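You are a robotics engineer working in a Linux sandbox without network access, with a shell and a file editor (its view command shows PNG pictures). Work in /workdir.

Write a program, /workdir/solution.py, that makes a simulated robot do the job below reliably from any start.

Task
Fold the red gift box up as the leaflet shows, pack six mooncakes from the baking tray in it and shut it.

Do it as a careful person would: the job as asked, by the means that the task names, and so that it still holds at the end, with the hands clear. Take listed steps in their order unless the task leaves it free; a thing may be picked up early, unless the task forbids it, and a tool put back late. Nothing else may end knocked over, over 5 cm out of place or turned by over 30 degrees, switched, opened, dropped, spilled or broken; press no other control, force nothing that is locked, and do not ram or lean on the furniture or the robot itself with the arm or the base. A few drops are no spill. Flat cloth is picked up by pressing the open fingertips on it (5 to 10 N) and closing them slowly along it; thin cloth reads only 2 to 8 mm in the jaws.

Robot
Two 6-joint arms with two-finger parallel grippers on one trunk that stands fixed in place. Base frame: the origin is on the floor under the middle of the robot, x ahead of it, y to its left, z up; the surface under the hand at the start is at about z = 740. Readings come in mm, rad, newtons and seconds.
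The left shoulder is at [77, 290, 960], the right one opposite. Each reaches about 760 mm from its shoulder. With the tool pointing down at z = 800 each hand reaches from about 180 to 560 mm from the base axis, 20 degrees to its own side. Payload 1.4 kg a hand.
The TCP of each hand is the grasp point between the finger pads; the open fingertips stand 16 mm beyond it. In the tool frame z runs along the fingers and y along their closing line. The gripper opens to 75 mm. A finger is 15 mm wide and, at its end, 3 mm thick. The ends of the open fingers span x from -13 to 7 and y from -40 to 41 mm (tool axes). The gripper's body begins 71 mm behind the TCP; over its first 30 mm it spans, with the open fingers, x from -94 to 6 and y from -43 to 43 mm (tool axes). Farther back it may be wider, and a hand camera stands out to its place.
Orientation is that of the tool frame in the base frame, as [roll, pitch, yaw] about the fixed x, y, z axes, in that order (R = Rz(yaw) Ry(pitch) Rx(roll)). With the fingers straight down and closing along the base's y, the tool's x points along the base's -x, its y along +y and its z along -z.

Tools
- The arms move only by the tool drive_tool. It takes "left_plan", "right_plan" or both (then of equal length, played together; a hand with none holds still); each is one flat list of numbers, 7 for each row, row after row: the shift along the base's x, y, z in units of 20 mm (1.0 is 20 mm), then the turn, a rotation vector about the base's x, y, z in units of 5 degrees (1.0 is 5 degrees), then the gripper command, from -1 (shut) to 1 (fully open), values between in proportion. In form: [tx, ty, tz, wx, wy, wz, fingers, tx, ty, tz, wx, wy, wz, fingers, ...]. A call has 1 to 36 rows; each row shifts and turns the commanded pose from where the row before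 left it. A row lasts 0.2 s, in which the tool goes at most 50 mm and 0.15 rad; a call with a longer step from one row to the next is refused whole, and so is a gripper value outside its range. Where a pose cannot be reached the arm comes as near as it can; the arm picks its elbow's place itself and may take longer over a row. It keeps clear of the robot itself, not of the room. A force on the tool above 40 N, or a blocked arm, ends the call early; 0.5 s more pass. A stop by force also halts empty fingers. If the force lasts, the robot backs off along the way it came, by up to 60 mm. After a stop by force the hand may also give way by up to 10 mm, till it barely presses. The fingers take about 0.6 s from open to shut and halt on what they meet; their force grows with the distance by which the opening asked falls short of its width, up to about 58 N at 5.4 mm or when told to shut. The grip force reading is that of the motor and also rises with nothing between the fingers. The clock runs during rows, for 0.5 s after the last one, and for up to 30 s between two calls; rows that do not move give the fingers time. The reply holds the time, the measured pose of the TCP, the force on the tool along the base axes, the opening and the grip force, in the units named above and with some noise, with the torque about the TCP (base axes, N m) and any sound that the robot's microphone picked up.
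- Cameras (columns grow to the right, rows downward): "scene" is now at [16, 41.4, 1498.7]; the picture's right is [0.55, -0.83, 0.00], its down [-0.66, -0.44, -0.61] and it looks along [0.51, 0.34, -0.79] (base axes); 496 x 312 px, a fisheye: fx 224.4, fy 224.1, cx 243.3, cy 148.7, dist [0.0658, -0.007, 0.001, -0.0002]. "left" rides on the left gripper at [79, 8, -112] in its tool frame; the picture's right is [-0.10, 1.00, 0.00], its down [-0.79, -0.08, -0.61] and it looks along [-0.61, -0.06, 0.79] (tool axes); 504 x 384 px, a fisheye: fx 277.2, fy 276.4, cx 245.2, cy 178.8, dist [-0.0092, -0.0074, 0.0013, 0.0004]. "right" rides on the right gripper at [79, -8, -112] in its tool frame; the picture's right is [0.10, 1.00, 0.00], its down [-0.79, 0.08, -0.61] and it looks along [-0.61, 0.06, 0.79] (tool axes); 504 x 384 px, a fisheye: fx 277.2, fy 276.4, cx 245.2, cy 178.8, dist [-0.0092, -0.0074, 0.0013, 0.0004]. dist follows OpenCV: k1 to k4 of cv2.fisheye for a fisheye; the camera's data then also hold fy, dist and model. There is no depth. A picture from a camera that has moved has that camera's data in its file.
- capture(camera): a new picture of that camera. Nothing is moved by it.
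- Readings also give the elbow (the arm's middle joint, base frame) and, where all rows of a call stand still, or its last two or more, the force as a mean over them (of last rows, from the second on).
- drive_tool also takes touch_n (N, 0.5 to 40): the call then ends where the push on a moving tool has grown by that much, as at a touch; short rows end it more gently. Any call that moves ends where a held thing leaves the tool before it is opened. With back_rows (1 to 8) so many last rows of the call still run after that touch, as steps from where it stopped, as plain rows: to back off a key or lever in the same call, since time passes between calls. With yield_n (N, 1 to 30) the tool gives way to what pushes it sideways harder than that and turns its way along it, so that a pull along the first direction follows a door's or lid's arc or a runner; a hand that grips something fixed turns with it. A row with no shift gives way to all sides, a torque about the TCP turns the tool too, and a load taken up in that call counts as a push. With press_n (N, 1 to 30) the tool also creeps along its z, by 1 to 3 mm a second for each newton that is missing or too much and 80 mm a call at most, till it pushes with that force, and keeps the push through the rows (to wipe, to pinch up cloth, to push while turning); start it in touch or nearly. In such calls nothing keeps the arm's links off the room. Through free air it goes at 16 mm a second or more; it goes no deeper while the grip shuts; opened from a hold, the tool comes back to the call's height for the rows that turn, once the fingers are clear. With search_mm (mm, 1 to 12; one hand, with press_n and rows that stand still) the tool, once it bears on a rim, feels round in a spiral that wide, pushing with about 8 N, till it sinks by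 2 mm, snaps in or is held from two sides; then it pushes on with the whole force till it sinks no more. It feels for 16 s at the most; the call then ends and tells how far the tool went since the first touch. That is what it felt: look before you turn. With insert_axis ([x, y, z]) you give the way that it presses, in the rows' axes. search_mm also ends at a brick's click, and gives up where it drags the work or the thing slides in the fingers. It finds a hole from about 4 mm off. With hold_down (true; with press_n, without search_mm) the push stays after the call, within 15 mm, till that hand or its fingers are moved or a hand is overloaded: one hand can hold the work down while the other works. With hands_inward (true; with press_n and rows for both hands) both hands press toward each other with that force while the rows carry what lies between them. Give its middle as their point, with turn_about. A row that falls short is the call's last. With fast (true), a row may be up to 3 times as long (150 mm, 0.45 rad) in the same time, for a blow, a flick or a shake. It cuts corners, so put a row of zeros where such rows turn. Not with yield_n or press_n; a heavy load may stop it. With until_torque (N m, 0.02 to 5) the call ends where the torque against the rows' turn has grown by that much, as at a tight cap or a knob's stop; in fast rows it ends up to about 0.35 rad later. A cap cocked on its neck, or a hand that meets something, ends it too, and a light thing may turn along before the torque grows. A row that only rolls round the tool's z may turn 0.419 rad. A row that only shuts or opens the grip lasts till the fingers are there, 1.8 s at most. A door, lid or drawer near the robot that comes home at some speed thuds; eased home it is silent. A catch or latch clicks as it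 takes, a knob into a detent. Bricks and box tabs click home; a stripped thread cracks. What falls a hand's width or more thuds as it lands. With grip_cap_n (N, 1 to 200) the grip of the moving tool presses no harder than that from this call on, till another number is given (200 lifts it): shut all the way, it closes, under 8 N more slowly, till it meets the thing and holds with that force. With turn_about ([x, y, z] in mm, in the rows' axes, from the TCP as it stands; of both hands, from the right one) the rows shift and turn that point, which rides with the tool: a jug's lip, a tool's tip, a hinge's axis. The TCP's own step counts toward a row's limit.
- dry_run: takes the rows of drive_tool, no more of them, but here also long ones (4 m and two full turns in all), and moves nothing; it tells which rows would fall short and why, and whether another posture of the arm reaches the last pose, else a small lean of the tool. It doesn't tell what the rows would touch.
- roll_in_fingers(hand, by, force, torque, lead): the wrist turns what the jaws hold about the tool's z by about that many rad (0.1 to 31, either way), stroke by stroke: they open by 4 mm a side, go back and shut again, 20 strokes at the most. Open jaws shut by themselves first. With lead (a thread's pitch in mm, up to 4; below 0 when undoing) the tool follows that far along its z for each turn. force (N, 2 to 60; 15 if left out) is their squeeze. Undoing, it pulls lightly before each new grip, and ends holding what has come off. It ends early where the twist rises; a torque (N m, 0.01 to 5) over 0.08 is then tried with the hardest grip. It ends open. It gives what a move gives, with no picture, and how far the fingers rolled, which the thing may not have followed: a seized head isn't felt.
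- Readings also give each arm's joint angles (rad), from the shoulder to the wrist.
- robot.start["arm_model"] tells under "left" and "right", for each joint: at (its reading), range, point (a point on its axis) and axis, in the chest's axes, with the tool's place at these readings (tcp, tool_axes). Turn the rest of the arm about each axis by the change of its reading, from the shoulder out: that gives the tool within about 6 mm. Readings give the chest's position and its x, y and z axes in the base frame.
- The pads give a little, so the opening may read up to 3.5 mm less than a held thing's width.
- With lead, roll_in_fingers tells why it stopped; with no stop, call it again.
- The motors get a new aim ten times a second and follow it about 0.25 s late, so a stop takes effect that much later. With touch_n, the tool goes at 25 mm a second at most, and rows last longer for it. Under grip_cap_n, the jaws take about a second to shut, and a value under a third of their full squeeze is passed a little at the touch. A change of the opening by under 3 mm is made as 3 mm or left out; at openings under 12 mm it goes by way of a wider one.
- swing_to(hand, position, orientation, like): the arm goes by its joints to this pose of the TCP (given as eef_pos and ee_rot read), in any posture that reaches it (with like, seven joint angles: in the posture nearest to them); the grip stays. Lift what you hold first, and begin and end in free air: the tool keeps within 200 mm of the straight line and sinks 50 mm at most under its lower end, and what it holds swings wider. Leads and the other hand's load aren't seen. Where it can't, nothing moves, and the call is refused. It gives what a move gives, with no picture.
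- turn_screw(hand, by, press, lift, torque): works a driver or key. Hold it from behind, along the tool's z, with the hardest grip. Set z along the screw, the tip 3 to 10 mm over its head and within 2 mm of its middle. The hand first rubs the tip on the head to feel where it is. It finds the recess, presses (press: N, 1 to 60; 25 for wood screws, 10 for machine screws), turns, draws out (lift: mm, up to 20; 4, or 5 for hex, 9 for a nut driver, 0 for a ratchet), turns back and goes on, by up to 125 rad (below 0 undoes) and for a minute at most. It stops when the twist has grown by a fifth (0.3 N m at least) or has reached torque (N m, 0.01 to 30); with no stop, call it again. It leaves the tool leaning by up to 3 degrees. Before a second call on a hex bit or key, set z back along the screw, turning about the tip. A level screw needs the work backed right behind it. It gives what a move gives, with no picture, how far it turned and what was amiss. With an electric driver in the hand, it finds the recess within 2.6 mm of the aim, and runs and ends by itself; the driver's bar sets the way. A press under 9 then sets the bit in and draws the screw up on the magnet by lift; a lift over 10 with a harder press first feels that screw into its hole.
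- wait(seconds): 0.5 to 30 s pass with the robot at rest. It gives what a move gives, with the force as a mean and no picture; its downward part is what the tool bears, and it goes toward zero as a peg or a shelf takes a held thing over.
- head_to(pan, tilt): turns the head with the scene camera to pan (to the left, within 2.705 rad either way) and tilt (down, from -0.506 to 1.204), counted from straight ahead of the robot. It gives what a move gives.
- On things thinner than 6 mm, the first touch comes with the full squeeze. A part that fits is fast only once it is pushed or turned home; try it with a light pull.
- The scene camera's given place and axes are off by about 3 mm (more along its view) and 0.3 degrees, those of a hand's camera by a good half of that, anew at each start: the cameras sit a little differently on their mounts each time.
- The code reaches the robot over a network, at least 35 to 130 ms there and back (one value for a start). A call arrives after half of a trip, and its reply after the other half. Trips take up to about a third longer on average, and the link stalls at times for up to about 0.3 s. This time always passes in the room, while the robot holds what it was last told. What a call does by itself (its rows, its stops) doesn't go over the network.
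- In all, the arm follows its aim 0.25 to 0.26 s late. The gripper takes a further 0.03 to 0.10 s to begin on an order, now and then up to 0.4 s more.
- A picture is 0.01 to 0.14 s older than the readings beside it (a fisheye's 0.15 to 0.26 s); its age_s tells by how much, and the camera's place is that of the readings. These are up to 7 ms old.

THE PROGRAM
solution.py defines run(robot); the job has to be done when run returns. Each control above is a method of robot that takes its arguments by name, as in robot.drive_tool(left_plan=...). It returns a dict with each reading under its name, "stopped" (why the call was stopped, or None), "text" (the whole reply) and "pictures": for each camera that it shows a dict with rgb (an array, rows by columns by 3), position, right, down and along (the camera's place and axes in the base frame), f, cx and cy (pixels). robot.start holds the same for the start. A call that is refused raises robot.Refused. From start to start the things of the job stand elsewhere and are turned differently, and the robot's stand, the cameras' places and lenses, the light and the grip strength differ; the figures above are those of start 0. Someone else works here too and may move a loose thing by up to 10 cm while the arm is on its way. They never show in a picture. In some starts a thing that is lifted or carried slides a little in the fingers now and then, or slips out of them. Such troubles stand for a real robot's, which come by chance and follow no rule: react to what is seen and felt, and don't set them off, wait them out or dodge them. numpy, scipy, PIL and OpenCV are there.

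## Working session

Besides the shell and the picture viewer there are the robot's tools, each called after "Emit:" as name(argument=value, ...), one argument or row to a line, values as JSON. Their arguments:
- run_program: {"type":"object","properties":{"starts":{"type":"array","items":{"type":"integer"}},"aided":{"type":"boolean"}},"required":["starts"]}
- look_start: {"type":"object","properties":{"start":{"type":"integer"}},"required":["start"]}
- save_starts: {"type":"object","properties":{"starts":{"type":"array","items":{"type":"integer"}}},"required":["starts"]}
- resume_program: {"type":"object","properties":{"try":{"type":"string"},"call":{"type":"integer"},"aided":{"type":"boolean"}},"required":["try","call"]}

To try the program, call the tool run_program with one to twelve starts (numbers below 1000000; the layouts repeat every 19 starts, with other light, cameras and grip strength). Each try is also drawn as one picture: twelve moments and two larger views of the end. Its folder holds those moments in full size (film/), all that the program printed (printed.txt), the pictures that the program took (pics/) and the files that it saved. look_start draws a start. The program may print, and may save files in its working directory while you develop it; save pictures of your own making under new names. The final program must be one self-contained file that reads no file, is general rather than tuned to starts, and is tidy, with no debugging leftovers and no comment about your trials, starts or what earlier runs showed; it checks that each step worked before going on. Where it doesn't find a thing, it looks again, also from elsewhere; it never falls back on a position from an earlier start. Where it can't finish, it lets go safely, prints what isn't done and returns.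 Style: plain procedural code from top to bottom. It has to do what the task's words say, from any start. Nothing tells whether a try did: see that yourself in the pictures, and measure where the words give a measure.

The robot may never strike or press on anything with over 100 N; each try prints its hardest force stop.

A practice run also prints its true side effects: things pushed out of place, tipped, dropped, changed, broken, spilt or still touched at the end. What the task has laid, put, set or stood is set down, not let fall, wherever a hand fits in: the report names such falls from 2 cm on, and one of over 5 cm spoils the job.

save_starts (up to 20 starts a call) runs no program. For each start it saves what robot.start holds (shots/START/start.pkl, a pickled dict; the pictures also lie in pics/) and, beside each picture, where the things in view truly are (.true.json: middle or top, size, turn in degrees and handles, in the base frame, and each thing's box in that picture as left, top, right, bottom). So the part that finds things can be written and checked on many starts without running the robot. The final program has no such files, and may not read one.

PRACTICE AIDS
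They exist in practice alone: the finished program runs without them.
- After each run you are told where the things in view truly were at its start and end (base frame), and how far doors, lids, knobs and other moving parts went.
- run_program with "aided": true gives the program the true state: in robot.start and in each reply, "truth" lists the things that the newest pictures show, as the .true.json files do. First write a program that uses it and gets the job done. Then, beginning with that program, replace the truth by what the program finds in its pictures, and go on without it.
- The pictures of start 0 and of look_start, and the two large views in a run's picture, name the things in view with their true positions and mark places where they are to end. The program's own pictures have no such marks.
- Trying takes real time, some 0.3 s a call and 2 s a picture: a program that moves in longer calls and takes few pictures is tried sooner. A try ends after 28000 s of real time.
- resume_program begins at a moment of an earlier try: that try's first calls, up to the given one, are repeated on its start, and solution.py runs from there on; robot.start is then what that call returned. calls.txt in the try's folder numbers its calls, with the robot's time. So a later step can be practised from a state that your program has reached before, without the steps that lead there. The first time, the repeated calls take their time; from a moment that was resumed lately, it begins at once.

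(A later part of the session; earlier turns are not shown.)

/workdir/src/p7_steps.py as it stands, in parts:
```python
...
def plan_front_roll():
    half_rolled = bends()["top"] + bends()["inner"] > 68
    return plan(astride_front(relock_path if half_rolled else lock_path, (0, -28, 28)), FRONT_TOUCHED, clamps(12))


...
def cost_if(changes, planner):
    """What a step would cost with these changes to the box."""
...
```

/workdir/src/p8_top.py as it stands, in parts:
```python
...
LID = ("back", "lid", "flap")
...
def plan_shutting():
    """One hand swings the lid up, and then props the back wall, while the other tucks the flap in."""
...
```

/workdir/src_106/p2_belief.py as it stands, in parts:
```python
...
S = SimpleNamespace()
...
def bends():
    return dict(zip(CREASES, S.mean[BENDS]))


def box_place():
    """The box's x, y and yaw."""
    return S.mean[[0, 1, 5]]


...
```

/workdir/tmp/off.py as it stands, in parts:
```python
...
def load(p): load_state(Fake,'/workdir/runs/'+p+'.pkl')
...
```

```bash
cd /workdir/src; cat p7_steps.py
```

```text
# ---------------------------------------------------------------- making a stroke

def go_to_rest(hand):
    if np.linalg.norm(difference(tool_pose(hand), RESTS[hand])) > 25:
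        travel(hand, RESTS[hand], 75)
        recall_aim(hand)


def retreat(hand):
    """Let go, draw the fingers back and take the hand to its rest."""
    tool = tool_pose(hand)
    if hand in S.holding or S.now[hand + "_grip_force"] > 2 and S.now[hand + "_finger_gap"] > 1.5:
        set_opening(hand, min(S.now[hand + "_finger_gap"] + 12, 75))
    if room_from_things(arm_now(hand)[0], {}, ())[0] < 30:
        go(hand, step_to(tool, speed=60), step_to(shifted(tool, 15 * Z - 55 * tool[:3, 2]), speed=70))
    go_to_rest(hand)


GAZE = (0.35, 1.1)


def gaze(pan, tilt):
    if S.gaze != (pan, tilt):
        act("head_to", pan=pan, tilt=tilt)
        S.gaze = pan, tilt


def find_box():
    """With the hands at rest, see where the box is and how it stands; if need be, with the head turned."""
    for pan, tilt in (GAZE, (0.7, 1.0), (0.0, 1.0), GAZE):
        gaze(pan, tilt)
        if look("scene") > 0.7:
            return gaze(*GAZE)
    raise Failed("the box is not to be seen")


def glance(hand):
    """Look with a hand's camera and, if that leaves doubt, with the head's.  Returns the hand's picture."""
    agreement, view = look(hand), S.view
    if agreement < 0.8:
        look("scene")
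    return view


def inspect(hand, target, away, unlike=None):
    """Look at a point with a hand's camera, from a pose that suits the arm and differs from an earlier one."""
    tools = np.tile(np.eye(4), (len(ROTATIONS), 1, 1))
    tools[:, :3, :3], tools[:, :3, 3] = ROTATIONS, target - ROTATIONS @ (-0.45 * away, 0, away)
    index, own, tight, _, q = fitting(hand, step_to(tools, 75), ())
    if not len(index):
        return None
    pick = index[np.argmin(own + 4 * tight + np.abs(q[:, 5]) / 10 + (0 if unlike is None else np.abs(TURNS[unlike, index] - 55) / 3))]
    travel(hand, tools[pick], 75)
    glance(hand)
    return pick


def loose_cakes(view):
    """The cakes in a picture that are not in their slots."""
    box = inverse(box_pose())
    return [foot for foot in find_cakes(view) if all(np.linalg.norm(carry(box, foot)[:2] - spot) > 25 for spot in S.packed)]


def note_loose_cakes(cakes):
    note_cakes({f"cake {i}": foot for i, foot in enumerate(cakes[:CAKES - len(S.packed)])})
    if len(S.cakes) == CAKES and not any(map(in_box, cakes)):
        note_tray(cakes[:CAKES])


def views_from_elsewhere():
    for pan, tilt in ((-0.1, 1.0), (0.5, 0.8)):
        gaze(pan, tilt)
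        yield take_picture("scene")
    for hand in HANDS:
        yield take_picture(hand)
    for hand in HANDS:
        inspect(hand, box_pose()[:3, 3], 150)
        go_to_rest(hand)
        yield S.view


def find_loose_cakes():
    """Find the cakes that are yet to be packed in the last picture; look from elsewhere while some are missing."""
    cakes, views = loose_cakes(S.view), views_from_elsewhere()
    while len(cakes) + len(S.packed) < CAKES and (view := next(views, None)):
        cakes += [foot for foot in loose_cakes(view) if all(np.linalg.norm(foot - known) > 35 for known in cakes)]
    gaze(*GAZE)
    if not cakes and len(S.packed) < CAKES:
        raise Failed("no mooncake is to be seen")
    note_loose_cakes(cakes)


def confirm():
    """Look closely at panels that have moved and were not seen since."""
    for hand in HANDS:
        if S.unseen:
            log('UNSEEN', S.unseen)  #D
            index = list(PANELS).index(min(S.unseen))
            inspect(hand, (placed_panels(S.mean[BOX], S.mean[BENDS])[index] @ PANEL_BLOCKS[index][0])[:3, 3], 110)
            go_to_rest(hand)
    S.unseen = {}


def check_unchanged(shape, leeway=12):
    """Break off if the box's pose and creases are no longer those that a stroke was planned for."""
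    change = S.mean[:len(SHAPE)] - shape
    if np.linalg.norm(change[[0, 1, 5]] * (1, 1, 2)) > 12:
        raise Interrupted("the box has moved")
    unsure = DOUBLE_WALL if bends()["front"] > 78 else ("top",)
    if any(abs(by) > leeway for name, by in zip(CREASES, change[BENDS]) if name in S.worked and name not in unsure):
        raise Interrupted("a panel has moved")


def approach(hand, stroke, looking=True, leeway=12):
    """Take a hand to the start of a stroke and look from there.  Returns the stroke's path as it is after the look."""
    shape = shape_with({})
    travel(hand, stroke()[0].tool, stroke()[0].gap)
    S.view = glance(hand) if looking else S.view
    check_unchanged(shape, leeway)
    if not allowed(hand, stroke()):
        raise Interrupted("the arm cannot follow")
    return stroke()


def must_follow(hand, path):
    if not follow(hand, path):
        raise Interrupted("a stroke was cut short")


def back_out(hand, path):
    """Take a hand back along the path by which it came."""
    go(hand, *[step_to(point.tool, point.gap, speed=80) for point in path[-2::-1]])


def shaken(changes, touched):
    """After a stroke, grow less sure of the box's place and of the creases, most of those that bore the stroke."""
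    bearing = [PANELS[name].parent for name in CREASES if name in changes]
    for name, angle in bends().items():
        doubt(name, 6 if name in bearing else 3 if name in touched or abs(angle) > 5 else 0)
    box_may_have_moved(4)
    to_be_seen(changes)


def work_on(creases):
    """Note the creases that a stroke bends, and those that bear it.  Only these are expected to be found changed."""
    S.worked = {name for crease in CREASES if crease in creases for name in (crease, PANELS[crease].parent)}


def carry_out(hand, stroke, hold, touched):
    """Make a stroke while the other hand holds the box, if it takes that; take the hands away and see what came of it."""
    before, held, changes = bends(), {}, {}
    work_on(stroke()[-1].angles)
    try:
        if hold:
            holding = approach(other(hand), hold)
            held = holding[-1].angles
            must_follow(other(hand), holding)
            expect(held, 2)
            box_may_have_moved(3)
        path = approach(hand, stroke, "back" not in held)
        changes = {name: value for name, value in path[-1].angles.items() if name not in held}
        S.guesses = [changes]
        must_follow(hand, path)
        expect(changes, 8)
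        S.guesses = [{name: before[name] for name in changes if name in CREASES}]
    finally:
        expect({name: before[name] for name in held}, 4)
        shaken(changes, touched)
    if hold:
        back_out(other(hand), holding)
    close_up = take_picture(hand)
    go_to_rest(hand)
    go_to_rest(other(hand))
    find_box()
    cakes = loose_cakes(S.view)
    if len(cakes) + len(S.packed) >= CAKES:
        note_loose_cakes(cakes)
    recognise(close_up)
    confirm()


NO_WAY = "no pose of the hands fits"


def no_way():
    raise Interrupted(NO_WAY)


def planned(cost, make=no_way):
    """A plan: what it costs, and the function that carries it out."""
    return SimpleNamespace(cost=cost, make=make if np.isfinite(cost) else no_way)


def plan(choices, touched, hold_choices=None):
    """The cost of the best way to make a stroke, and a function that makes it."""
    cost, hand, stroke, hold = choose(choices, ("table", *touched), hold_choices)
    return planned(cost, partial(carry_out, hand, stroke, hold, touched))


# ---------------------------------------------------------------- folding

def plan_side_lift(name):
    """Hold a side down and tilt the blank up about its crease: by the right rim, or by the left wall once that stands."""
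    s = SIDES[name]
    if name == "left":
        choices = [(abs(u) / 20 + (pitch / 14) ** 2, partial(lift_path, u, turn(X, 11) @ turn(Y, pitch) @ pointing(-Z, flip * Y)))
                   for u in (0, -45, 45) for pitch in range(-40, 41, 10) for flip in (1, -1)]
    else:
        choices = [(cost + 44 - top, partial(tilt_path, "right side", wall, spot, rot, top, True))
                   for top in (44, 38) for cost, wall, spot, rot in wall_grips(["left side"], range(-36, 37, 12))]
    tight = hits_robot(name + " side", 42)
    return plan([(cost + tight, stroke) for cost, stroke in choices], list(PANELS),
                holds(18, (0, 126 * s), (0, -2 * s), [(u, 126 * s) for u in (0, -35, 35)]))


def plan_side_sweep(name):
    """A side that lies low is first raised with little overlap.  Its ears end up bent a little outward."""
    s, crease = SIDES[name], name + " side"
    pushes = [((np.clip(1.05 * bends()[crease] - 2, 5, 14), 14), 65, 29, 4, 0)] * int(bends()[crease] < 25) + [((15, 15), 158, 88, 8, 14)]
    ears = {ear: -18 for ear in with_children(crease)[1:] if abs(bends()[ear]) < 20}
    choices = [(cost + abs(u) / 20, stroke) for u in (0, -45, 45)
               for cost, stroke in steered(partial(sweep_path, crease, (u, s * 151.2), -s * Y, pushes, False, ears), ("table", *with_children(crease)))]
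    return plan(choices, with_children(crease), holds(20, (0, -66 * s), (0, 2 * s)))


def plan_ear(name, end):
    s, crease = SIDES[name], f"{name} {end} ear"
    e, top, seconds = (-1, 144, 3) if end == "front" else (1, 152, 2)
    stroke = partial(sweep_path, crease, (e * 123, s * 143), -s * Y, [((34, 28), top, 0.57 * top, 10, seconds)], True, {})
    return plan(steered(stroke, ("table", "floor", crease, end)), ["floor", crease, end], holds(14, (0, -66 * s)) + [(cost + 6, hold) for cost, hold in clamps(8)])


def plan_tilt(crease, tops):
    walls = [wall for wall in standing_walls() if wall != "front" and not S.packed]
    costs = {top: (tops[0] - top) / 2 + hits_robot(crease, top) for top in tops}
    return plan([(cost / 2 + costs[top], partial(tilt_path, crease, wall, spot, rot, top))
                 for top in tops for cost, wall, spot, rot in wall_grips(walls, range(-56, 57, 7))], [*walls, "floor"])


def astride_front(path, places):
    """Ways to take a path with the fingers on both sides of the front wall, best at the first of these places."""
    return [(abs(v - places[0]) / 30 + (pitch / 14) ** 2 + ((lean - 2) / 3) ** 2, partial(path, v, turn(Y, -lean) @ turn(X, pitch) @ pointing(-Z, flip * X)))
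            for v in places for pitch in range(-36, 37, 12) for lean in (4, 0, -4) for flip in (1, -1)]


FRONT_TOUCHED = [*with_children("front"), "left front ear", "right front ear", "floor"]


def plan_front_roll():
    half_rolled = bends()["top"] + bends()["inner"] > 68
    return plan(astride_front(relock_path if half_rolled else lock_path, (0, -28, 28)), FRONT_TOUCHED, clamps(12))


def plan_front_press():
    """Press on the locked wall over one tab, and the next time over the other."""
    return plan(astride_front(press_path, np.array([55, 40, 20]) * (-1) ** S.setbacks), FRONT_TOUCHED)


def plan_wing_start(name):
    s, wing = SIDES[name], name + " wing"
    return plan([((105 - top) / 4 + ((pitch - 10) / 25) ** 2 + abs(u - 225) / 15,
                  partial(twist_path, wing, wing, (u, s * 111), turn(Z, s * pitch) @ pointing(-s * Y, flip * Z), np.linspace(45, top, 4), 1, 75))
                 for top in (105, 90, 75) for u in (210, 228) for pitch in range(-10, 51, 10) for flip in (1, -1)], with_children("back"))


def plan_wing_sweep(name):
    s, wing = SIDES[name], name + " wing"
    flat = {name: 0 for name in ("back", "lid") if name == "back" or bends()[name] > 6}
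    stroke = partial(sweep_path, wing, (200, s * 138.6), -s * Y, [((14, 14), 165, 98, 8, 5)], False, flat)
    spots = [(u, v * s) for u in (145, 185, 225) for v in (-60, -10, 40, 75)]
    return plan(steered(stroke, ("table", wing, "lid")), [wing, "lid"], holds(18, (200, -10 * s), (0, 2 * s), spots, **flat))


def plan_back():
    course = np.linspace(bends()["back"], 90, 7)
    choices = [(6 * slip + (pitch / 20) ** 2 + (225 - u) / 15,
                partial(twist_path, "back", name + " wing", (u, s * 114), turn(Z, s * pitch) @ pointing(-s * Y, flip * Z), course, 3, 44, slip))
               for name, s in SIDES.items() for u in (205, 225) for pitch in range(-30, 31, 10) for flip in (1, -1) for slip in (0.25, 0.45, 0.65)]
    return plan(choices, with_children("back"), holds(15, (0, 0)) + clamps(8))


def plan_flap():
    grips = [(pitch, v) for pitch in range(-100, 101, 10) for v in ((-68, -30, 30, 68) if abs(pitch) < 40 else (68 * np.sign(pitch),))]
    return plan([((top < 100) * (110 - top) * 2 + start / 15,
                  partial(twist_path, "flap", "flap", (288, v), turn(Z, pitch) @ pointing(-X, flip * Z), np.linspace(start, top, 5), (102 - top) / 2, 60 + start / 3))
                 for top in (100, 92, 84) for start in (0, 25, 45) for pitch, v in grips for flip in (1, -1)], ["back", "lid", "flap"])


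# ---------------------------------------------------------------- moving the box to where the arms can work

def way_cramped(target):
    return max(cramped(on_the_way(target, share)) for share in (0.35, 0.7, 1))


def remoteness(place, target):
    return np.linalg.norm(np.subtract(place, target) * (1, 1, 3))


def plan_shift(target):
    """Pinch a standing wall and slide the box to the target, or a good part of the way."""
    grips = [(wall, (u, s * 122), -s * Y) for name, s in SIDES.items() for wall in {name + " side"} & set(standing_walls()) for u in (0, -40, 40)]
    grips += [("front", (u, v), X) for v in (0, -60, 60) for u in (-98, -110) if "front" in standing_walls()]
    return plan([((pitch / 18) ** 2 + 60 * (1 - share) + (spot[0] == -110) * 3,
                  partial(shift_path, wall, spot, turn(Z, pitch) @ pointing(inward, flip * Z), tuple(on_the_way(target, share).values())))
                 for wall, spot, inward in grips for pitch in range(-45, 46, 15) for flip in (1, -1) for share in (1, 0.5)],
                [*with_children("front"), "left side", "right side"])


def plan_slide(target):
    """Drag or shove the flat blank nearer to the target."""
    here, choices = box_place(), []
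    far = remoteness(here, target)
    for share in (1, 0.5):
        way = np.r_[target[:2] - here[:2], 0] * share * min(1, 120 / far)
        cost = 50 * remoteness(here + way, target) / far + way_cramped(here + way)
        choices += [(cost + (lean / 16) ** 2, partial(drag_path, turn(Z, spin) @ turn(Y, -lean) @ DOWN, way))
                    for spin in range(0, 360, 20) for lean in range(-24, 37, 12)]
        angle = np.clip(target[2] - here[2], -25, 25) * share
        for u, v in ((-155, 97.7), (-95, 149.2), (215, 138.6), (290, 86.5)) if abs(angle) > 3 else ():
            s = np.sign(angle * (BLANK_MIDDLE[0] - u))
            rim, inward = np.array([u, s * v, 0]), -s * Y
            cost = 50 * remoteness(shoved_place(rim, inward, angle), target) / far + way_cramped(shoved_place(rim, inward, angle))
            choices += [(cost + (pitch / 16) ** 2 + (lean / 16) ** 2,
                         partial(shove_path, rim, inward, turn(X, s * lean) @ turn(inward, pitch) @ pointing(-Z, flip * inward), angle))
                        for pitch in range(-40, 41, 10) for lean in (0, 12, -12, 24, -24) for flip in (1, -1)]
    return plan(choices, list(PANELS))


def cost_if(changes, planner):
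    """What a step would cost with these changes to the box."""
    mean, cakes = S.mean, S.cakes
    riding = {name: carry(inverse(box_pose()), foot) for name, foot in cakes.items() if in_box(foot)}
    S.mean = np.r_[shape_with(changes), mean[len(SHAPE):]]
    note_cakes({**cakes, **{name: carry(box_pose(), foot) for name, foot in riding.items()}})
    cost, S.mean = planner().cost, mean
    note_cakes(cakes)
    return cost


def plan_ahead(*steps):
    """The cost of the worst of several steps, each given as the changes made till then and its planner."""
    worst = 0
    for changes, planner in steps:
        worst = max(worst, cost_if(changes, planner)) if np.isfinite(worst) else worst
    return SimpleNamespace(cost=worst, make=lambda: None)


def better_place(planner, places, cost_here):
    """Near one of the places that suit a step, where the box has room and the step costs least; None to stay."""
    near = np.mgrid[-60:61:20, -60:61:20, -20:21:10].reshape(3, -1).T
    spots = np.vstack([place + near for place in places])
    odds = np.concatenate([3 * rank + np.linalg.norm(near * (1, 1, 3), axis=1) / 8 for rank in range(len(places))])
    odds += [remoteness(spot, box_place()) / 40 + cramped(at_place(spot)) + way_cramped(spot) for spot in spots]
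    best, found = (cost_here - SHIFT_COST, None), 0
    for _ in range(16):
        pick = odds.argmin()
        if odds[pick] >= best[0] or found == 3:
            break
        cost = cost_if(at_place(spots[pick]), planner)
        found += np.isfinite(cost)
        log('   place', spots[pick], round(odds[pick]), np.round(cost))  #D
        best = min(best, (cost + odds[pick], spots[pick]), key=lambda b: b[0])
        odds += 12 * np.exp(-(np.linalg.norm((spots - spots[pick]) * (1, 1, 3), axis=1) / 35) ** 2)
        odds[pick] = np.inf
    return best[1]


SHIFT_COST = 25


def make_room_for(planner, places):
    """Plan a step, after moving the box if the arms work much better elsewhere."""
    step, target, searches = planner(), None, 0
    for _ in range(8):
        note_table(carry(box_pose(), CUBE * (70, 90, 0)))
        if target is None or remoteness(target, box_place()) < 15:
            target, searches = better_place(planner, places, step.cost) if searches < 2 else None, searches + 1
        if target is None:
            break
        shift = plan_shift(target) if standing_walls() else plan_slide(target)
        log('MOVE', box_place(), target, step.cost, shift.cost)  #D
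        if not np.isfinite(shift.cost):
            break
        shift.make()
        S.guesses = []
        step = planner()
        if step.cost < SHIFT_COST + 15:
            break
    return step


def clear_hands():
    """Take both hands away, the upper one first."""
    for hand in 2 * sorted(HANDS, key=lambda hand: -tool_pose(hand)[2, 3]):
        with suppress(Interrupted):
            retreat(hand)


def attempt(what, planner, places):
    """Make one try at a step, and tell how much it counts.  If it is broken off, take the hands away and look afresh."""
    log('=====', what)  #D
    S.guesses = []
    try:
        make_room_for(planner, places).make()
        return 1
    except Interrupted as trouble:
        print(f"Broken off while {what}: {trouble}.")
        log('TROUBLE', trouble)  #D
        clear_hands()
        box_may_have_moved(6)
        find_box()
        with suppress(Interrupted):
            find_loose_cakes()
            confirm()
        return 1.5 if str(trouble) == NO_WAY else 0.6
```

```bash
cd /workdir/src; cat p8_top.py dev.py; cat ../tmp/exp.py ../tmp/exp0.py ../tmp/rs.py ../tmp/off.py
```

```text
# ---------------------------------------------------------------- packing

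def plan_cake(name, slot):
    choices, touched = [], ("table", name, "tray", "floor")
    for lean in range(-32, 49, 8):
        rots = np.array([turn(Z, yaw) @ turn(Y, -lean) @ DOWN for yaw in range(0, 360, 10)])
        for hand in HANDS:
            ends = [fitting(hand, over_cake(rots, foot, gap), touched) for foot, gap in ((S.cakes[name], 66), (carry(box_pose(), (*slot, CARD)), 55))]
            firsts, seconds = (index[np.argsort(tight + np.abs(q[:, 4] - 45) / 20)[:3]] for index, _, tight, _, q in ends)
            choices += [((lean / 16) ** 2, partial(cake_path, name, slot, rots[a], rots[b])) for a in firsts for b in seconds]
    cost, hand, stroke, _ = choose(choices, touched)
    return planned(cost, partial(pack_cake, hand, stroke, name, slot))


def plan_packing(cakes=None, budget=None):
    """The first step of a way to fill the slots in their order, with the farthest cakes first.  A cake that no hand
    can carry to a slot in one go is set down in the box's middle on its way."""
    known, packed, budget = S.cakes, S.packed, budget or [40]
    cakes, box = known if cakes is None else cakes, box_pose()
    spots = {name: carry(inverse(box), foot)[:2] for name, foot in cakes.items()}
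    astray = [name for name in cakes if in_box(cakes[name])]

    def free(slot, name):
        return all(np.linalg.norm(np.subtract(slot, spot)) > 50 for spot in packed + [spots[each] for each in spots if each != name])
    moves = [(name, slot) for slot in SLOTS for name in astray or sorted(cakes, key=lambda name: -np.linalg.norm(spots[name])) if free(slot, name)]
    moves = [move for move in moves if astray or move[1] == moves[0][1]]
    moves += [(name, WAYSIDE) for name, _ in moves if not astray and free(WAYSIDE, name)]
    best = planned(np.inf if cakes else 0)
    for name, slot in moves:
        if best.cost < 100 or budget[0] <= 0:
            break
        budget[0] -= 1
        note_cakes(cakes)
        step = plan_cake(name, slot)
        if np.isfinite(step.cost):
            left = {each: carry(box, (*slot, CARD)) if each == name else foot for each, foot in cakes.items() if each != name or slot == WAYSIDE}
            S.packed = packed + [slot] * (slot != WAYSIDE)
            step.cost = max(step.cost + 5 * (slot == WAYSIDE), min(plan_packing(left, budget).cost, 100 * len(left)))
            S.packed, best = packed, min(best, step, key=lambda each: each.cost)
    note_cakes(known)
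    return best


def put_back(hand, path):
    """Carry a cake back along its way and set it down where it was taken."""
    reached = min(range(2, len(path) - 2), key=lambda i: np.linalg.norm(difference(path[i].tool, tool_pose(hand))))
    go(hand, *[step_to(shifted(point.tool, 20 * Z), speed=70) for point in path[reached:2:-1]], step_to(path[2].tool, speed=50))
    open_gently(hand, 62)


def check_packed(view):
    """A cake that is seen off its slot still counts as packed if it leaves room for the others and for the lid's flaps."""
    open_slots = [slot for slot in SLOTS if all(np.linalg.norm(np.subtract(slot, spot)) > 30 for spot in S.packed)]
    for foot in find_cakes(view):
        spot = carry(inverse(box_pose()), foot)[:2]
        if in_box(foot): log('   in box', spot)  #D
        others = [slot for slot in S.packed if not 9 < np.linalg.norm(spot - slot) < 30]
        harmless = spot[0] > -36 and abs(spot[1]) < 67 and all(np.linalg.norm(spot - slot) > 51 for slot in open_slots)
        S.packed = others + [tuple(spot)] * bool(harmless and len(others) < len(S.packed))


def pack_cake(hand, stroke, name, slot):
    """Look for the cake from above it, take it, look at the box from above that, and set the cake down."""
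    work_on(())
    approach(hand, stroke)
    seen = min(loose_cakes(S.view), key=lambda foot: np.linalg.norm(foot - S.cakes[name]), default=np.inf)
    if np.linalg.norm(seen - S.cakes[name]) > 12:
        raise Interrupted("the cake has moved")
    S.cakes[name], shape = seen, shape_with({})
    path = stroke()
    try:
        must_follow(hand, path[:-5])
        box_may_have_moved(2)
        glance(hand)
        check_unchanged(shape)
        must_follow(hand, stroke()[-5:])
    except Interrupted:
        if holds_cake(hand):
            put_back(hand, path)
        raise
    S.packed += [slot] * (slot != WAYSIDE)
    box_may_have_moved(2)
    check_packed(glance(hand))
    go_to_rest(hand)
    find_box()
    find_loose_cakes()


# ---------------------------------------------------------------- shutting

LID = ("back", "lid", "flap")
LID_TOUCHED = ("table", "flap", "lid", "top", "inner", "front")


def lid_is_in():
    return min(bends()["back"], bends()["lid"]) > 70


def plan_reopening():
    """With its crease set too far, the lid would put its wings down on the back ears."""
    start = [bends()[name] for name in LID]
    return plan([choice for v in (0, 50, -50) for choice in steered(partial(reopen_path, v, start), LID_TOUCHED)], LID_TOUCHED)


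def plan_shutting():
    """One hand swings the lid up, and then props the back wall, while the other tucks the flap in."""
    start = [bends()[name] for name in LID]
    tucks = [((pitch / 20) ** 2, partial(tuck_path, 0, turn(X, pitch) @ pointing(-Z, flip * X), start)) for pitch in range(-40, 41, 10) for flip in (1, -1)]
    ends = {partial(lambda tuck: tuck()[5:], tuck): (cost, tuck) for cost, tuck in tucks if any(review(h, tuck(), LID_TOUCHED) for h in HANDS)}
    cost, hand, end, prop = choose([(cost, end) for end, (cost, _) in ends.items()], LID_TOUCHED, props(0, start[2]), ("table", *PANELS))
    waiting = hand and review(hand, ends[end][1]()[:3], LID_TOUCHED)
    if not waiting:
        return planned(np.inf)
    best = (np.inf, None)
    for more, swing in steered(partial(swing_path, 60 * S.arm[other(hand)].side, start), LID_TOUCHED):
        work, last = (review(other(hand), part, LID_TOUCHED) for part in (swing(), swing()[-4:]))
        if work:
            best = min(best, (more + work.penalty + crowding(last.spheres, [s[-1:] for s in waiting.spheres]), swing), key=lambda b: b[0])
    return planned((cost + best[0]) / 2, partial(shut_lid, hand, best[1], ends[end][1], prop))


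def shut_lid(hand, swing, tuck, prop):
    helper = other(hand)
    work_on(("lid", "flap"))
    path = approach(helper, swing)[:-2]
    states = [[bends()[name] for name in LID], (50, 20, 60), (50, 35, 75), (50, 50, 60), (70, 45, 75)]
    S.guesses = [dict(zip(LID, state)) for state in states]
    must_follow(helper, path)
    expect(path[-1].angles, 5)
    box_may_have_moved(3)
    path = approach(hand, tuck, leeway=25)[:3]
    must_follow(hand, path)
    go(helper, step_to(shifted(S.goal[helper].tool, 50 * Z)))
    expect(path[-1].angles, 5)
    go_to_rest(helper)
    must_follow(hand, tuck()[3:6])
    expect(tuck()[5].angles, 5)
    box_may_have_moved(3)
    propping = approach(helper, prop, leeway=25)
    must_follow(helper, propping)
    must_follow(hand, tuck()[6:])
    expect(tuck()[-1].angles, 5)
    back_out(helper, propping)
    go_to_rest(hand)
    go_to_rest(helper)
    shaken({"lid": 90}, LID_TOUCHED)
    find_box()
    confirm()


def plan_pat():
    return plan([(abs(v) / 20 + (lean / 14) ** 2, partial(pat_path, v, turn(turn(Z, way)[0], lean) @ turn(Z, spin) @ DOWN))
                 for v in (0, -30, 30) for lean in (0, 14, 28) for way in range(0, 360, 60) for spin in range(0, 360, 45)], LID_TOUCHED)


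# ---------------------------------------------------------------- the job

# Places of the box (x, y, yaw) at which the arms are at ease with each part of the job.
FOR_SIDES = [(390, 150, 10), (390, 190, 35)]
FOR_EARS = {"back": [(370, 130, 5), (380, 180, 35)], "front": [(400, 130, 5), (405, 180, 35)]}
FOR_FRONT = [(405, 170, 35), (450, 130, 10)]
FOR_WINGS = {"left": [(345, 120, 0), (360, 190, 20)], "right": [(345, 120, 0), (300, 200, 0), (290, 270, 0)]}
FOR_BACK = [(375, 160, 30), (360, 120, 0)]
FOR_LID = [(385, 150, 38)]
MOST_TRIES = 6


def survey():
    """Find the blank, the leaflet and the cakes, and learn how the hands' readings are off."""
    move({hand: [step_to(RESTS[hand], 75, speed=200)] for hand in HANDS})
    gaze(*GAZE)
    expect(search_box(take_picture("scene")), 12)
    find_box()
    views = [S.view]
    find_loose_cakes()
    look("left")
    foot = find_leaflet(views + [S.view])
    if foot is None:
        gaze(0.9, 0.9)
        foot = find_leaflet(views + [S.view, take_picture("scene")])
        gaze(*GAZE)
    if foot is not None:
        note_leaflet(foot)
    note_table(*under_things())
    for hand in HANDS:
        first = inspect(hand, box_pose()[:3, 3], 110)
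        inspect(hand, box_pose()[:3, 3], 75, first)
        go_to_rest(hand)
    find_box()


def job_step(what, planner, places, measure=lambda: 0, wanted=1, least=0, patience=2):
    """A step is done when its measure has the wanted value.  Once it had that, or after so many tries, the least will do."""
    return SimpleNamespace(what=what, planner=planner, places=places, measure=measure, wanted=wanted, least=least, patience=patience)


def angle_of(*creases):
    return lambda: sum(bends()[name] for name in creases)


def lid_off_table():
    """The back wall's angle, which matters while a finger has yet to get under a wing."""
    return bends()["back"] if min(bends()[name + " wing"] for name in SIDES) < 20 else np.inf


def job_steps():
    """The steps of the job in their order."""
    left_side = partial(plan_ahead, ({}, partial(plan_side_lift, "left")), ({"left side": 12}, partial(plan_side_sweep, "left")))
    steps = [job_step("making room for the left side", left_side, FOR_SIDES, patience=1)]
    for name in SIDES:
        steps += [job_step(f"starting the {name} side", partial(plan_side_lift, name), FOR_SIDES, angle_of(name + " side"), 7, 5),
                  job_step(f"folding the {name} side up", partial(plan_side_sweep, name), FOR_SIDES, angle_of(name + " side"), 82, 62)]
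    steps += [job_step(f"folding the {name} {end} ear in", partial(plan_ear, name, end), FOR_EARS[end], angle_of(f"{name} {end} ear"), 68, 55, 3)
              for end in ("back", "front") for name in SIDES]
    steps += [job_step("starting the front wall", partial(plan_tilt, "front", (68, 60)), FOR_FRONT, angle_of("front"), 16, 12),
              job_step("rolling the front wall over the ears", plan_front_roll, FOR_FRONT, angle_of("front"), 78, 78),
              job_step("pressing the tabs home", plan_front_press, FOR_FRONT, lambda: S.clicks, 2, 0, 5),
              job_step("starting the back wall", partial(plan_tilt, "back", (66, 58, 50, 42)), FOR_BACK, lid_off_table, 5, 3, 3)]
    for name in SIDES:
        steps += [job_step(f"starting the {name} wing", partial(plan_wing_start, name), FOR_WINGS[name], angle_of(name + " wing"), 25, 20),
                  job_step(f"folding the {name} wing", partial(plan_wing_sweep, name), FOR_WINGS[name], angle_of(name + " wing"), 90, 75, 3)]
    steps += [job_step("raising the back wall", plan_back, FOR_BACK, angle_of("back", "lid"), 26, 20, 3),
              job_step("folding the flap", plan_flap, FOR_LID, angle_of("flap"), 44, 30, 3),
              job_step("making room for the cakes", partial(plan_ahead, ({}, plan_shutting), ({}, plan_packing)), FOR_LID, patience=1)]
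    steps += [job_step(f"packing mooncake {count}", plan_packing, FOR_LID, lambda: len(S.packed), count, count) for count in range(1, CAKES + 1)]
    return steps + [job_step("opening the lid wide", plan_reopening, FOR_LID, lambda: bends()["lid"] < 41 or lid_is_in(), 1, 1),
                    job_step("shutting the lid", plan_shutting, FOR_LID, lid_is_in, 1, 1),
                    job_step("pressing the lid down", plan_pat, FOR_LID, angle_of("back", "lid"), np.inf, 168, 1)]


def first_undone(steps):
    """The first step that is not done as the box now is."""
    for step in steps:
        content = step.what in S.finished or S.tries[step.what] >= step.patience
        if step.measure() < (step.least if content else step.wanted):
            return step
        if step.what not in S.finished: S.finished.add(step.what); checkpoint(step.what)  #D
        S.finished.add(step.what)
    return None


def work_through(steps):
    """Do the steps, going back to an earlier one whenever its work has come undone."""
    while step := first_undone(steps):
        S.setbacks = int(np.ceil(S.tries[step.what]))
        if S.tries[step.what] >= MOST_TRIES:
            raise Failed(f"{step.what} did not work")
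        if step.what == STOP_AT: return  #D
        S.clicks *= int(bends()["front"] > 70)
        S.refusals *= S.setbacks > 0
        S.tries[step.what] += attempt(step.what, step.planner, step.places)


def run(robot):
    begin(robot)
    steps = job_steps()
    try:
        survey()
        work_through(steps)
        print("The box is folded, packed with six mooncakes and shut.")
    except (Failed, Interrupted) as trouble:
        clear_hands()
        print(f"Stopped: {trouble}.  Not done:", ", ".join(step.what for step in steps[steps.index(first_undone(steps) or steps[-1]):]))

# ---------------------------------------------------------------- development only
import pickle, os, time, traceback
np.set_printoptions(precision=1, suppress=True, linewidth=220)
LOG = open('log.txt', 'w')
TRUE_NAMES = {'front wall': 'front', 'wall top': 'top', 'inner wall': 'inner', 'back wall': 'back', 'lid': 'lid', 'left lid wing': 'left wing', 'right lid wing': 'right wing'}
def log(*a):
    print(*a, file=LOG, flush=True)
def truth(reply=None):
    out = {}
    for t in (reply or S.last).get('truth', []):
        n = t['name']
        if n == 'red gift box': out['box'] = (*t['centre'], t['yaw'] + 90, t['tilt'])
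        elif n.startswith('red gift box ') and 'now' in t:
            n = n[13:]; n = TRUE_NAMES.get(n, n)
            out[n if n in CREASES else 'flap'] = t['now']
    return out
def short(n): return ''.join(w[0] for w in n.split()) if ' ' in n else n
def tstr(t=None):
    t = t or truth()
    return ' '.join(f"{short(k)}={np.round(v).astype(int)}" for k, v in t.items() if k == 'box' or abs(v - (S.seen.get(k, 0))) >= 1.5 or (S.goal['left'] and k in S.goal['left'].angles) or (S.goal['right'] and k in S.goal['right'].angles))
S.calls = 0; S.seen = {}; S.stepwise = 0; S.marks = 0; S.last = {}
def notes(a): return [l[:120] for l in a['text'].split('\n') if not l.startswith(('stops so far', 'time', 'left_', 'right_', 'chest', 'head pan', 'left joints', 'right joints')) and l.strip()]
def trace(kind, a, b):
    if kind == 'drive':
        B = inverse(box_pose())
        for h in b:
            tip = carry(B @ tool_pose(h), TIP * Z); g = S.goal[h]
            e = tip - carry(B @ g.tool, TIP * Z) if g else 0
            log(f"#{S.calls} t={a['time']:.0f} {h[0]} tip", tip, 'e', e, [round(v) for k, v in g.angles.items() if k in CREASES] if g else '', 'F', B[:3, :3] @ a[h + '_contact_force'], 'gap', a[h + '_finger_gap'], a[h + '_grip_force'], a['stopped'] or '', '|', tstr(), notes(a) or '')
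    elif kind == 'picture':
        b.call = S.calls; b.truth = truth(a); b.cakes = [t['centre'] for t in a.get('truth', []) if t['name'] == 'mooncake']
        pickle.dump(({k: v for k, v in vars(b).items() if k not in ('smooth', 'red', 'warm', 'rgb', 'hidden')}, np.packbits(b.hidden), S.mean, S.cov.astype(np.float32), cv2.imencode('.png', b.rgb)[1]), open(f'w{S.calls:03d}_{b.name}.pkl', 'wb'))
    elif kind == 'seen':
        fit, view = a, b; t = view.truth
        im = cv2.resize(view.rgb[:, :, ::-1], None, fx=2, fy=2, interpolation=cv2.INTER_CUBIC)
        cs, _ = cv2.findContours(view.hidden.astype(np.uint8), cv2.RETR_LIST, cv2.CHAIN_APPROX_NONE)
        cv2.drawContours(im, [c * 2 for c in cs], -1, (200, 100, 0), 1)
        if fit is not None:
            for p, ok in zip(fit.pixels, fit.agree): cv2.circle(im, tuple(np.round(2 * p + .5).astype(int)), 1, (0, 255, 0) if ok else (255, 0, 255), -1)
            off = ' '.join(f'{short(k)}={v:.0f}/{t[k]:.0f}' for k, v in bends().items() if k in t and abs(v - t[k]) > 4)
            log(f"#{view.call} look {view.name} n={len(fit.agree)} ok={fit.agree.mean():.2f} chi={fit.surprise:.0f} mis={misfit(view, S.mean):.0f} box", box_place(), 'err', box_place() - np.array(t['box'])[[0, 1, 3]] if 'box' in t else '', 'OFF ' + off if off else '', '|', tstr(t).partition(']')[2] if t else '')
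            if view.name == 'scene': S.seen.update(t)
        cv2.putText(im, f'#{view.call}', (5, 25), 0, .8, (0, 255, 255), 2)
        cv2.imwrite(f'v{view.call:03d}_{view.name}.jpg', im)
def checkpoint(what):
    S.marks += 1
    pickle.dump({k: v for k, v in vars(S).items() if k not in ('robot', 'view', 'blocks', 'goal')}, open(f'state_{S.calls}.pkl', 'wb'))
    log('DONE', what, 'call', S.calls, 't', round(S.now['time']), '|', ' '.join(f'{short(k)}={v:.0f}' for k, v in S.seen.items() if k != 'box' and abs(v) > 2))
def load_state(robot, path):
    S.unseen, S.finished, S.tries, S.guesses, S.holding, S.worked = {}, set(), Counter(), [], set(), set(CREASES); S.refusals = 0; vars(S).update(pickle.load(open(path, 'rb'))); S.robot = robot; S.blocks = {}; S.goal = {h: None for h in HANDS}
def show(best):
    c,h,st,ho=best
    if h is None: return 'NONE'
    d=lambda r: f"z{np.round(r[:,2],1)}x{np.round(r[:,0],1)}"
    rot=box_pose()[:3,:3].T@st()[2].tool[:3,:3]
    rim=[tuple(map(int,a)) for a in st.args if isinstance(a,tuple) and len(a)==2 and not isinstance(a[0],str)]
    return f"{c:4.0f} {st.func.__name__[:-5]} {h[0]} {rim[0] if rim else ''} {d(rot)}" + (f" hold {ho.args[:1+(ho.func is clamp_path)]} {d(ho.args[1+(ho.func is clamp_path)])}" if ho else '')
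_carry_out = carry_out
def carry_out(hand, stroke, hold, touched):
    log('PLAN', show((0, hand, stroke, hold))); _carry_out(hand, stroke, hold, touched)
def peek(cam='scene'):
    ask('capture', camera=cam); log('peek', tstr())
def adopt(robot, path):
    begin(robot); S.gaze = GAZE
    if os.path.exists(path):
        vars(S).update(pickle.load(open(path, 'rb'))); ask('capture', camera='scene'); find_box(); return
    ask('capture', camera='scene'); t = truth()
    log(t); expect({**LOCKED, 'left back ear': 87, 'right back ear': 87, 'left wing': 101, 'right wing': 101, 'back': 30, 'lid': 0, 'flap': 50}, 2); expect(dict(x=t['box'][0], y=t['box'][1], yaw=t['box'][3]), 4)
    S.packed, S.clicks = list(SLOTS), 2
    find_box(); views = [S.view]; look('left'); foot = find_leaflet(views + [S.view])
    if foot is not None: note_leaflet(foot)
    if not S.packed: find_box(); find_loose_cakes()
    S.table = np.array([[[150, -200]], [[150, 500]], [[600, 500]], [[600, -200]]], np.float32)
    for hand in HANDS:
        first = inspect(hand, box_pose()[:3, 3], 130); inspect(hand, box_pose()[:3, 3], 110, first); go_to_rest(hand)
    find_box()
    pickle.dump({k: vars(S)[k] for k in ('mean', 'cov', 'things', 'table', 'packed', 'clicks', 'cakes')}, open(path, 'wb'))
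def run(robot):
    global STOP_AT
    try:
        import json
        if robot.start['time'] > 0:
            path, STOP_AT, stepwise, done = min(json.load(open('/workdir/tmp/resume.json')).items(), key=lambda e: abs(float(e[0]) - robot.start['time']))[1]
            if 'state_' in path: load_state(robot, path)
            else: adopt(robot, path)
            S.stepwise = stepwise
            for step in job_steps()[:done]: S.finished.add(step.what)
            S.tries = Counter(); [doubt(n, 0) for n in CREASES]
        else:
            begin(robot); survey()
        if robot.start['time'] > 0 and os.path.exists('/workdir/tmp/exp.py'): exec(open('/workdir/tmp/exp.py').read(), globals())
        else: work_through(job_steps())
        log('FINISHED')
    except Exception: log(traceback.format_exc()[-700:]); log('FAILED'); clear_hands()
STOP_AT = None
exec(open('/workdir/tmp/exp0.py').read()); S.stepwise=0
def spoilt(*a):
    p=tuck_new(*a); return p[:6]+p[9:]
trial(spoilt, tuck_new, tuck_new, tuck_new)
exec(open('/workdir/tmp/tuck_old.py').read())
tuck_new=tuck_path
def offset(fn,du,dz):
    def g(*a):
        p=fn(*a)
        for x in p: x.tool=shifted(x.tool, box_pose()[:3,:3]@(du,0,dz))
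        return p
    return g
def trial(*variants):
    global tuck_path
    for v in variants:
        tuck_path=v
        attempt("shutting the lid", plan_shutting, FOR_LID); S.setbacks+=1
        peek()
        if min(bends()['back'],bends()['lid'])>70: break
# rs.py DIR CALL STOP stepwise [done]
import sys,json,os
d,c,stop,sw=sys.argv[1:5]; p='/workdir/tmp/resume.json'
j=json.load(open(p)) if os.path.exists(p) else {}
t=open(f'/workdir/runs/{d}/calls.txt').read().split('\n')[int(c)-1].split(); assert t[0]==c,t
j={k:v for k,v in j.items() if abs(float(k)-float(t[1]))>0.5}
j[t[1]]=[f'/workdir/runs/{d}/state_{c}.pkl',None if stop=='-' else stop,int(sw),int(sys.argv[5]) if len(sys.argv)>5 else 0]
assert os.path.exists(j[t[1]][0]); json.dump(j,open(p,'w')); print(t[1],j[t[1]])
import sys, os, time, pickle
os.chdir('/workdir/tmp')
exec(open('/workdir/solution.py').read())
class Fake:
    start = pickle.load(open('/workdir/shots/3/start.pkl','rb'))
begin(Fake)
def setbox(x,y,yaw,**a):
    S.mean[[0,1,5]]=x,y,yaw; S.mean[BENDS]=0
    for k,v in a.items():
        for i,c in enumerate(CREASES):
            if c==k or c.endswith(' '+k): S.mean[BENDS.start+i]=v
from collections import Counter
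def why(hand, path, touched):
    arm=S.arm[hand]; q=joints_for(arm,np.array([p.tool for p in path]))
    low = np.maximum(arm.range[:, 0], (-180, -180, 25, -180, 10, -180)); high = np.minimum(arm.range[:, 1], (180, 180, 180, 180, 170, 180))
    m=np.stack([q-low,high-q])
    if m.min()<5:
        i=np.unravel_index(m.argmin(),m.shape); return f"J{i[2]+1}{'-+'[i[0]]}", m.min()-5
    names=["table",*PANELS,*S.things]; worst=(99,)
    for k,p in enumerate(path):
        c=arm_spheres(hand,p.tool[None],p.width)
        blocks=[block(pose(place=(0, 0, TABLE - 500)), (4000, 4000, 1000)), *box_blocks(p.angles), *S.things.values()]
        g=distances(c,blocks)[0]; near=[n in touched for n in names]; g[:FINGER_ENDS,near]=np.inf; g[:50,near]+=8
        i=np.unravel_index(g.argmin(),g.shape); part='tip' if i[0]<34 else 'fing' if i[0]<50 else 'body' if i[0]<71 else 'cam' if i[0]<74 else 'link'
        worst=min(worst,(g.min(),f'{names[i[1]]}/{part}@{k}'))
        a=aim_for(hand,q[k],0,p.push); ca=arm_spheres(hand,a[None],p.width)
        worst=min(worst,(distances(c,BODY)[:,:-3].min()-5,f'plate@{k}'),(distances(ca,BODY)[:,:-3].min()-8,f'plateaim@{k}'),(room_from_robot(c)-4.9,'self'),(room_from_robot(ca)-7.9,'selfaim'))
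        if slack(arm,joints_for(arm,a))<1.5: return 'aimslack',0
    return ('ok ' if worst[0]>=2 else '')+worst[1], worst[0]
def WHY(job):
    S.blocks={}
    for h in HANDS:
        c=Counter(); best={}
        for cost,st in job[0]:
            r,v=why(h,st(),('table',*job[1])); c[r]+=1; best[r]=max(best.get(r,-999),v)
        print('     ',h,*[f"{k}:{n},{round(float(np.min(best[k])))}" for k,n in sorted(c.items(),key=lambda e:-best[e[0]])[:5]])
def T(name,job,w=False):
    t=time.time(); c,touched,h=job; b=choose(c,('table',*touched),h); print('  ',name,show(b),round(time.time()-t,1))
    if w: WHY(job)
    return b
def load(p): load_state(Fake,'/workdir/runs/'+p+'.pkl')
def why_steered(stroke,touched):
    stages=stroke(repeat(ROTATIONS))
    for hand in HANDS:
        arm=S.arm[hand]; out=[]
        for point in stages:
            spare = slack(arm, joints_for(arm, point.tool)); own = point.cost + (1 + ROTATIONS[:, 2, 2]) * 25
            index = np.flatnonzero((spare > 7) & (own < 30))
            if len(index)==0: out.append(f'0/{(spare>7).sum()}'); continue
            centres = arm_spheres(hand, point.tool[index], point.gap)
            room = np.minimum(room_from_things(centres, point.angles, touched), room_from_robot(centres) - 12)
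            out.append(f'{(room>3).sum()}/{len(index)}')
        print('    ',hand,' '.join(out))
def why_hold(job, n=6):
    c,touched,hs=job; S.blocks={}; out=[]
    for hand in HANDS:
        held=[(hc,h,review(other(hand),h(),HELD)) for hc,h in hs]; held=[x for x in held if x[2]]
        for cost,st in c:
            w=review(hand,st(),('table',*touched))
            if not w: continue
            best=max(((min(apart(a,b[-1:]).min() for a,b in zip(w.spheres,r.spheres)),i) for i,(hc,h,r) in enumerate(held)),default=None)
            if best: out.append((round(best[0]),round(min(room_from_things(held[best[1]][2].spheres[0][-1:],p.angles,HELD).min() for p in w.path)),show((cost,hand,st,held[best[1]][1]))))
    for o in sorted(out,reverse=True)[:n]: print('    ',*o)
import json, glob
class Shot:
    def __init__(s, st): s.start = st
    def capture(s, camera): return s.start
def start_view(i, cam='scene'):
    st = pickle.load(open(f'/workdir/shots/{i}/start.pkl','rb')); begin(Shot(st))
    return take_picture(cam), json.load(open(f'/workdir/shots/{i}/pics/000_{cam}.true.json'))['things']
```

```bash
cd /workdir; export OMP_NUM_THREADS=1; ls runs/106_start62/state_6* runs/106_start33/state_6* runs/106_start56/state_6*; cat > tmp/o7.py <<'E'
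exec(open('/workdir/tmp/off.py').read())
for p in ('106_start62/state_628','106_start33/state_633','106_start56/state_641'):
    load(p); S.setbacks=0
    print(p, box_place(), {k:round(bends()[k]) for k in LID})
    t=time.time(); print(' shut', plan_shutting().cost, round(time.time()-t))
    t=time.time(); print(' reopen', cost_if({'back':52,'lid':53,'flap':55},plan_reopening), round(time.time()-t))
    t=time.time(); print(' reopen2', cost_if({'back':52,'lid':45,'flap':70},plan_reopening), round(time.time()-t))
    t=time.time(); print(' shut2', cost_if({'back':30,'lid':28,'flap':55},plan_shutting), round(time.time()-t))
for p in ('106_start48/state_355','106_start50/state_272'):
    load(p); S.setbacks=0
    print(p, box_place())
    t=time.time(); print(' roll', plan_front_roll().cost, round(time.time()-t))
    t=time.time(); print(' relock', cost_if({'front':52,'top':56,'inner':35},plan_front_roll), round(time.time()-t))
E
python3 tmp/o7.py; sed -n 230,262p src/p6_strokes.py
```

```text
runs/106_start33/state_615.pkl
runs/106_start33/state_633.pkl
runs/106_start33/state_65.pkl
runs/106_start56/state_619.pkl
runs/106_start56/state_641.pkl
runs/106_start62/state_612.pkl
runs/106_start62/state_628.pkl
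106_start62/state_628 [379.8 143.8  35.2] {'back': 33, 'lid': 0, 'flap': 38}
 shut 29.569119474232725 3
 reopen 0.28892216856462644 5
 reopen2 0.3758544905718682 5
 shut2 29.332171437408903 3
106_start33/state_633 [361.2 107.6  45.6] {'back': 32, 'lid': -3, 'flap': 52}
 shut 29.16209606011268 3
 reopen 0.044521294261192675 6
 reopen2 0.044521294261192675 6
 shut2 29.674739203444595 3
106_start56/state_641 [342.7 120.4  45.9] {'back': 31, 'lid': -2, 'flap': 53}
 shut 27.8846705008923 3
 reopen 0.04535499376052963 6
 reopen2 0.04535499376052963 6
 shut2 28.816398161415634 3
106_start48/state_355 [438.5 167.9  15.5]
 roll 11.779322134336907 2
 relock 11.779322134336907 2
106_start50/state_272 [424.5 244.9  34.4]
 roll inf 2
 relock 32.927499168354444 1


def relock_path(v, rot):
    """Push a half-rolled wall upright with the trailing finger, the leading one being raised over the inner wall.  Then
    level the hand and roll on."""
    def at(front, gap, lean, push=(0, 0, 0), by=(0, 0, 0), **changes):
        leaning, frame = turn(Y, -lean) @ rot, panel_at("front", {"front": front})
        pad = lowest_corner(leaning, -np.sign(rot[0, 1]) * gap / 2)
        return on_box(leaning, pad, carry(frame, (-113, v, 0)) + by, gap, frame[:3, :3] @ push, angles={"front": front, **changes}, speed=60)
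    start = bends()["front"]
    path = [at(start, 75, 28, by=by) for by in ((-35, 0, 70), (-12, 0, 0))]
    path += [at(front, 75, 28, share * 8 * Z) for front, share in zip(np.linspace(start, 90, 4), (0.2, 0.6, 0.9, 1))]
    path += [at(90, 46, 28, 8 * Z), at(90, 44, 6, (4, 0, 6), top=90, inner=15)]
    path[-1].then = partial(roll_down, rot=rot)
    return path + slide_path(v, rot) + press_path(v, rot)[1:]


def roll_down(hand, rot):
    """Press the inner wall down with the leading finger, from wherever that bears on it, harder and harder.  The other
    finger closes in to keep the wall upright.  If the inner wall lies on the ears, ease off so that it comes free."""
    def leading(gap):
        return np.array([0, np.sign(rot[0, 1]) * gap / 2, TIP])

    def press(z, gap, down):
        return go(hand, on_box(rot, leading(gap), np.array([min(u + 2, -34), v, z]), gap, (2.5, 0, -down), speed=50))

    def height():
        return tip_in_box(hand)[2]
    u, v, _ = carry(inverse(box_pose()) @ tool_pose(hand), leading(S.now[hand + "_finger_gap"]))
    for most in (13, 15, 17):
        if not any(press(45, 62, down) and height() < 49 for down in (5.5, 7.5, 9.5, 11.5)):
            return False
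        if press(44, 38, 7) and any(press(36, 38, down) and height() < 34 for down in (most - 4, most - 2, most)):
```

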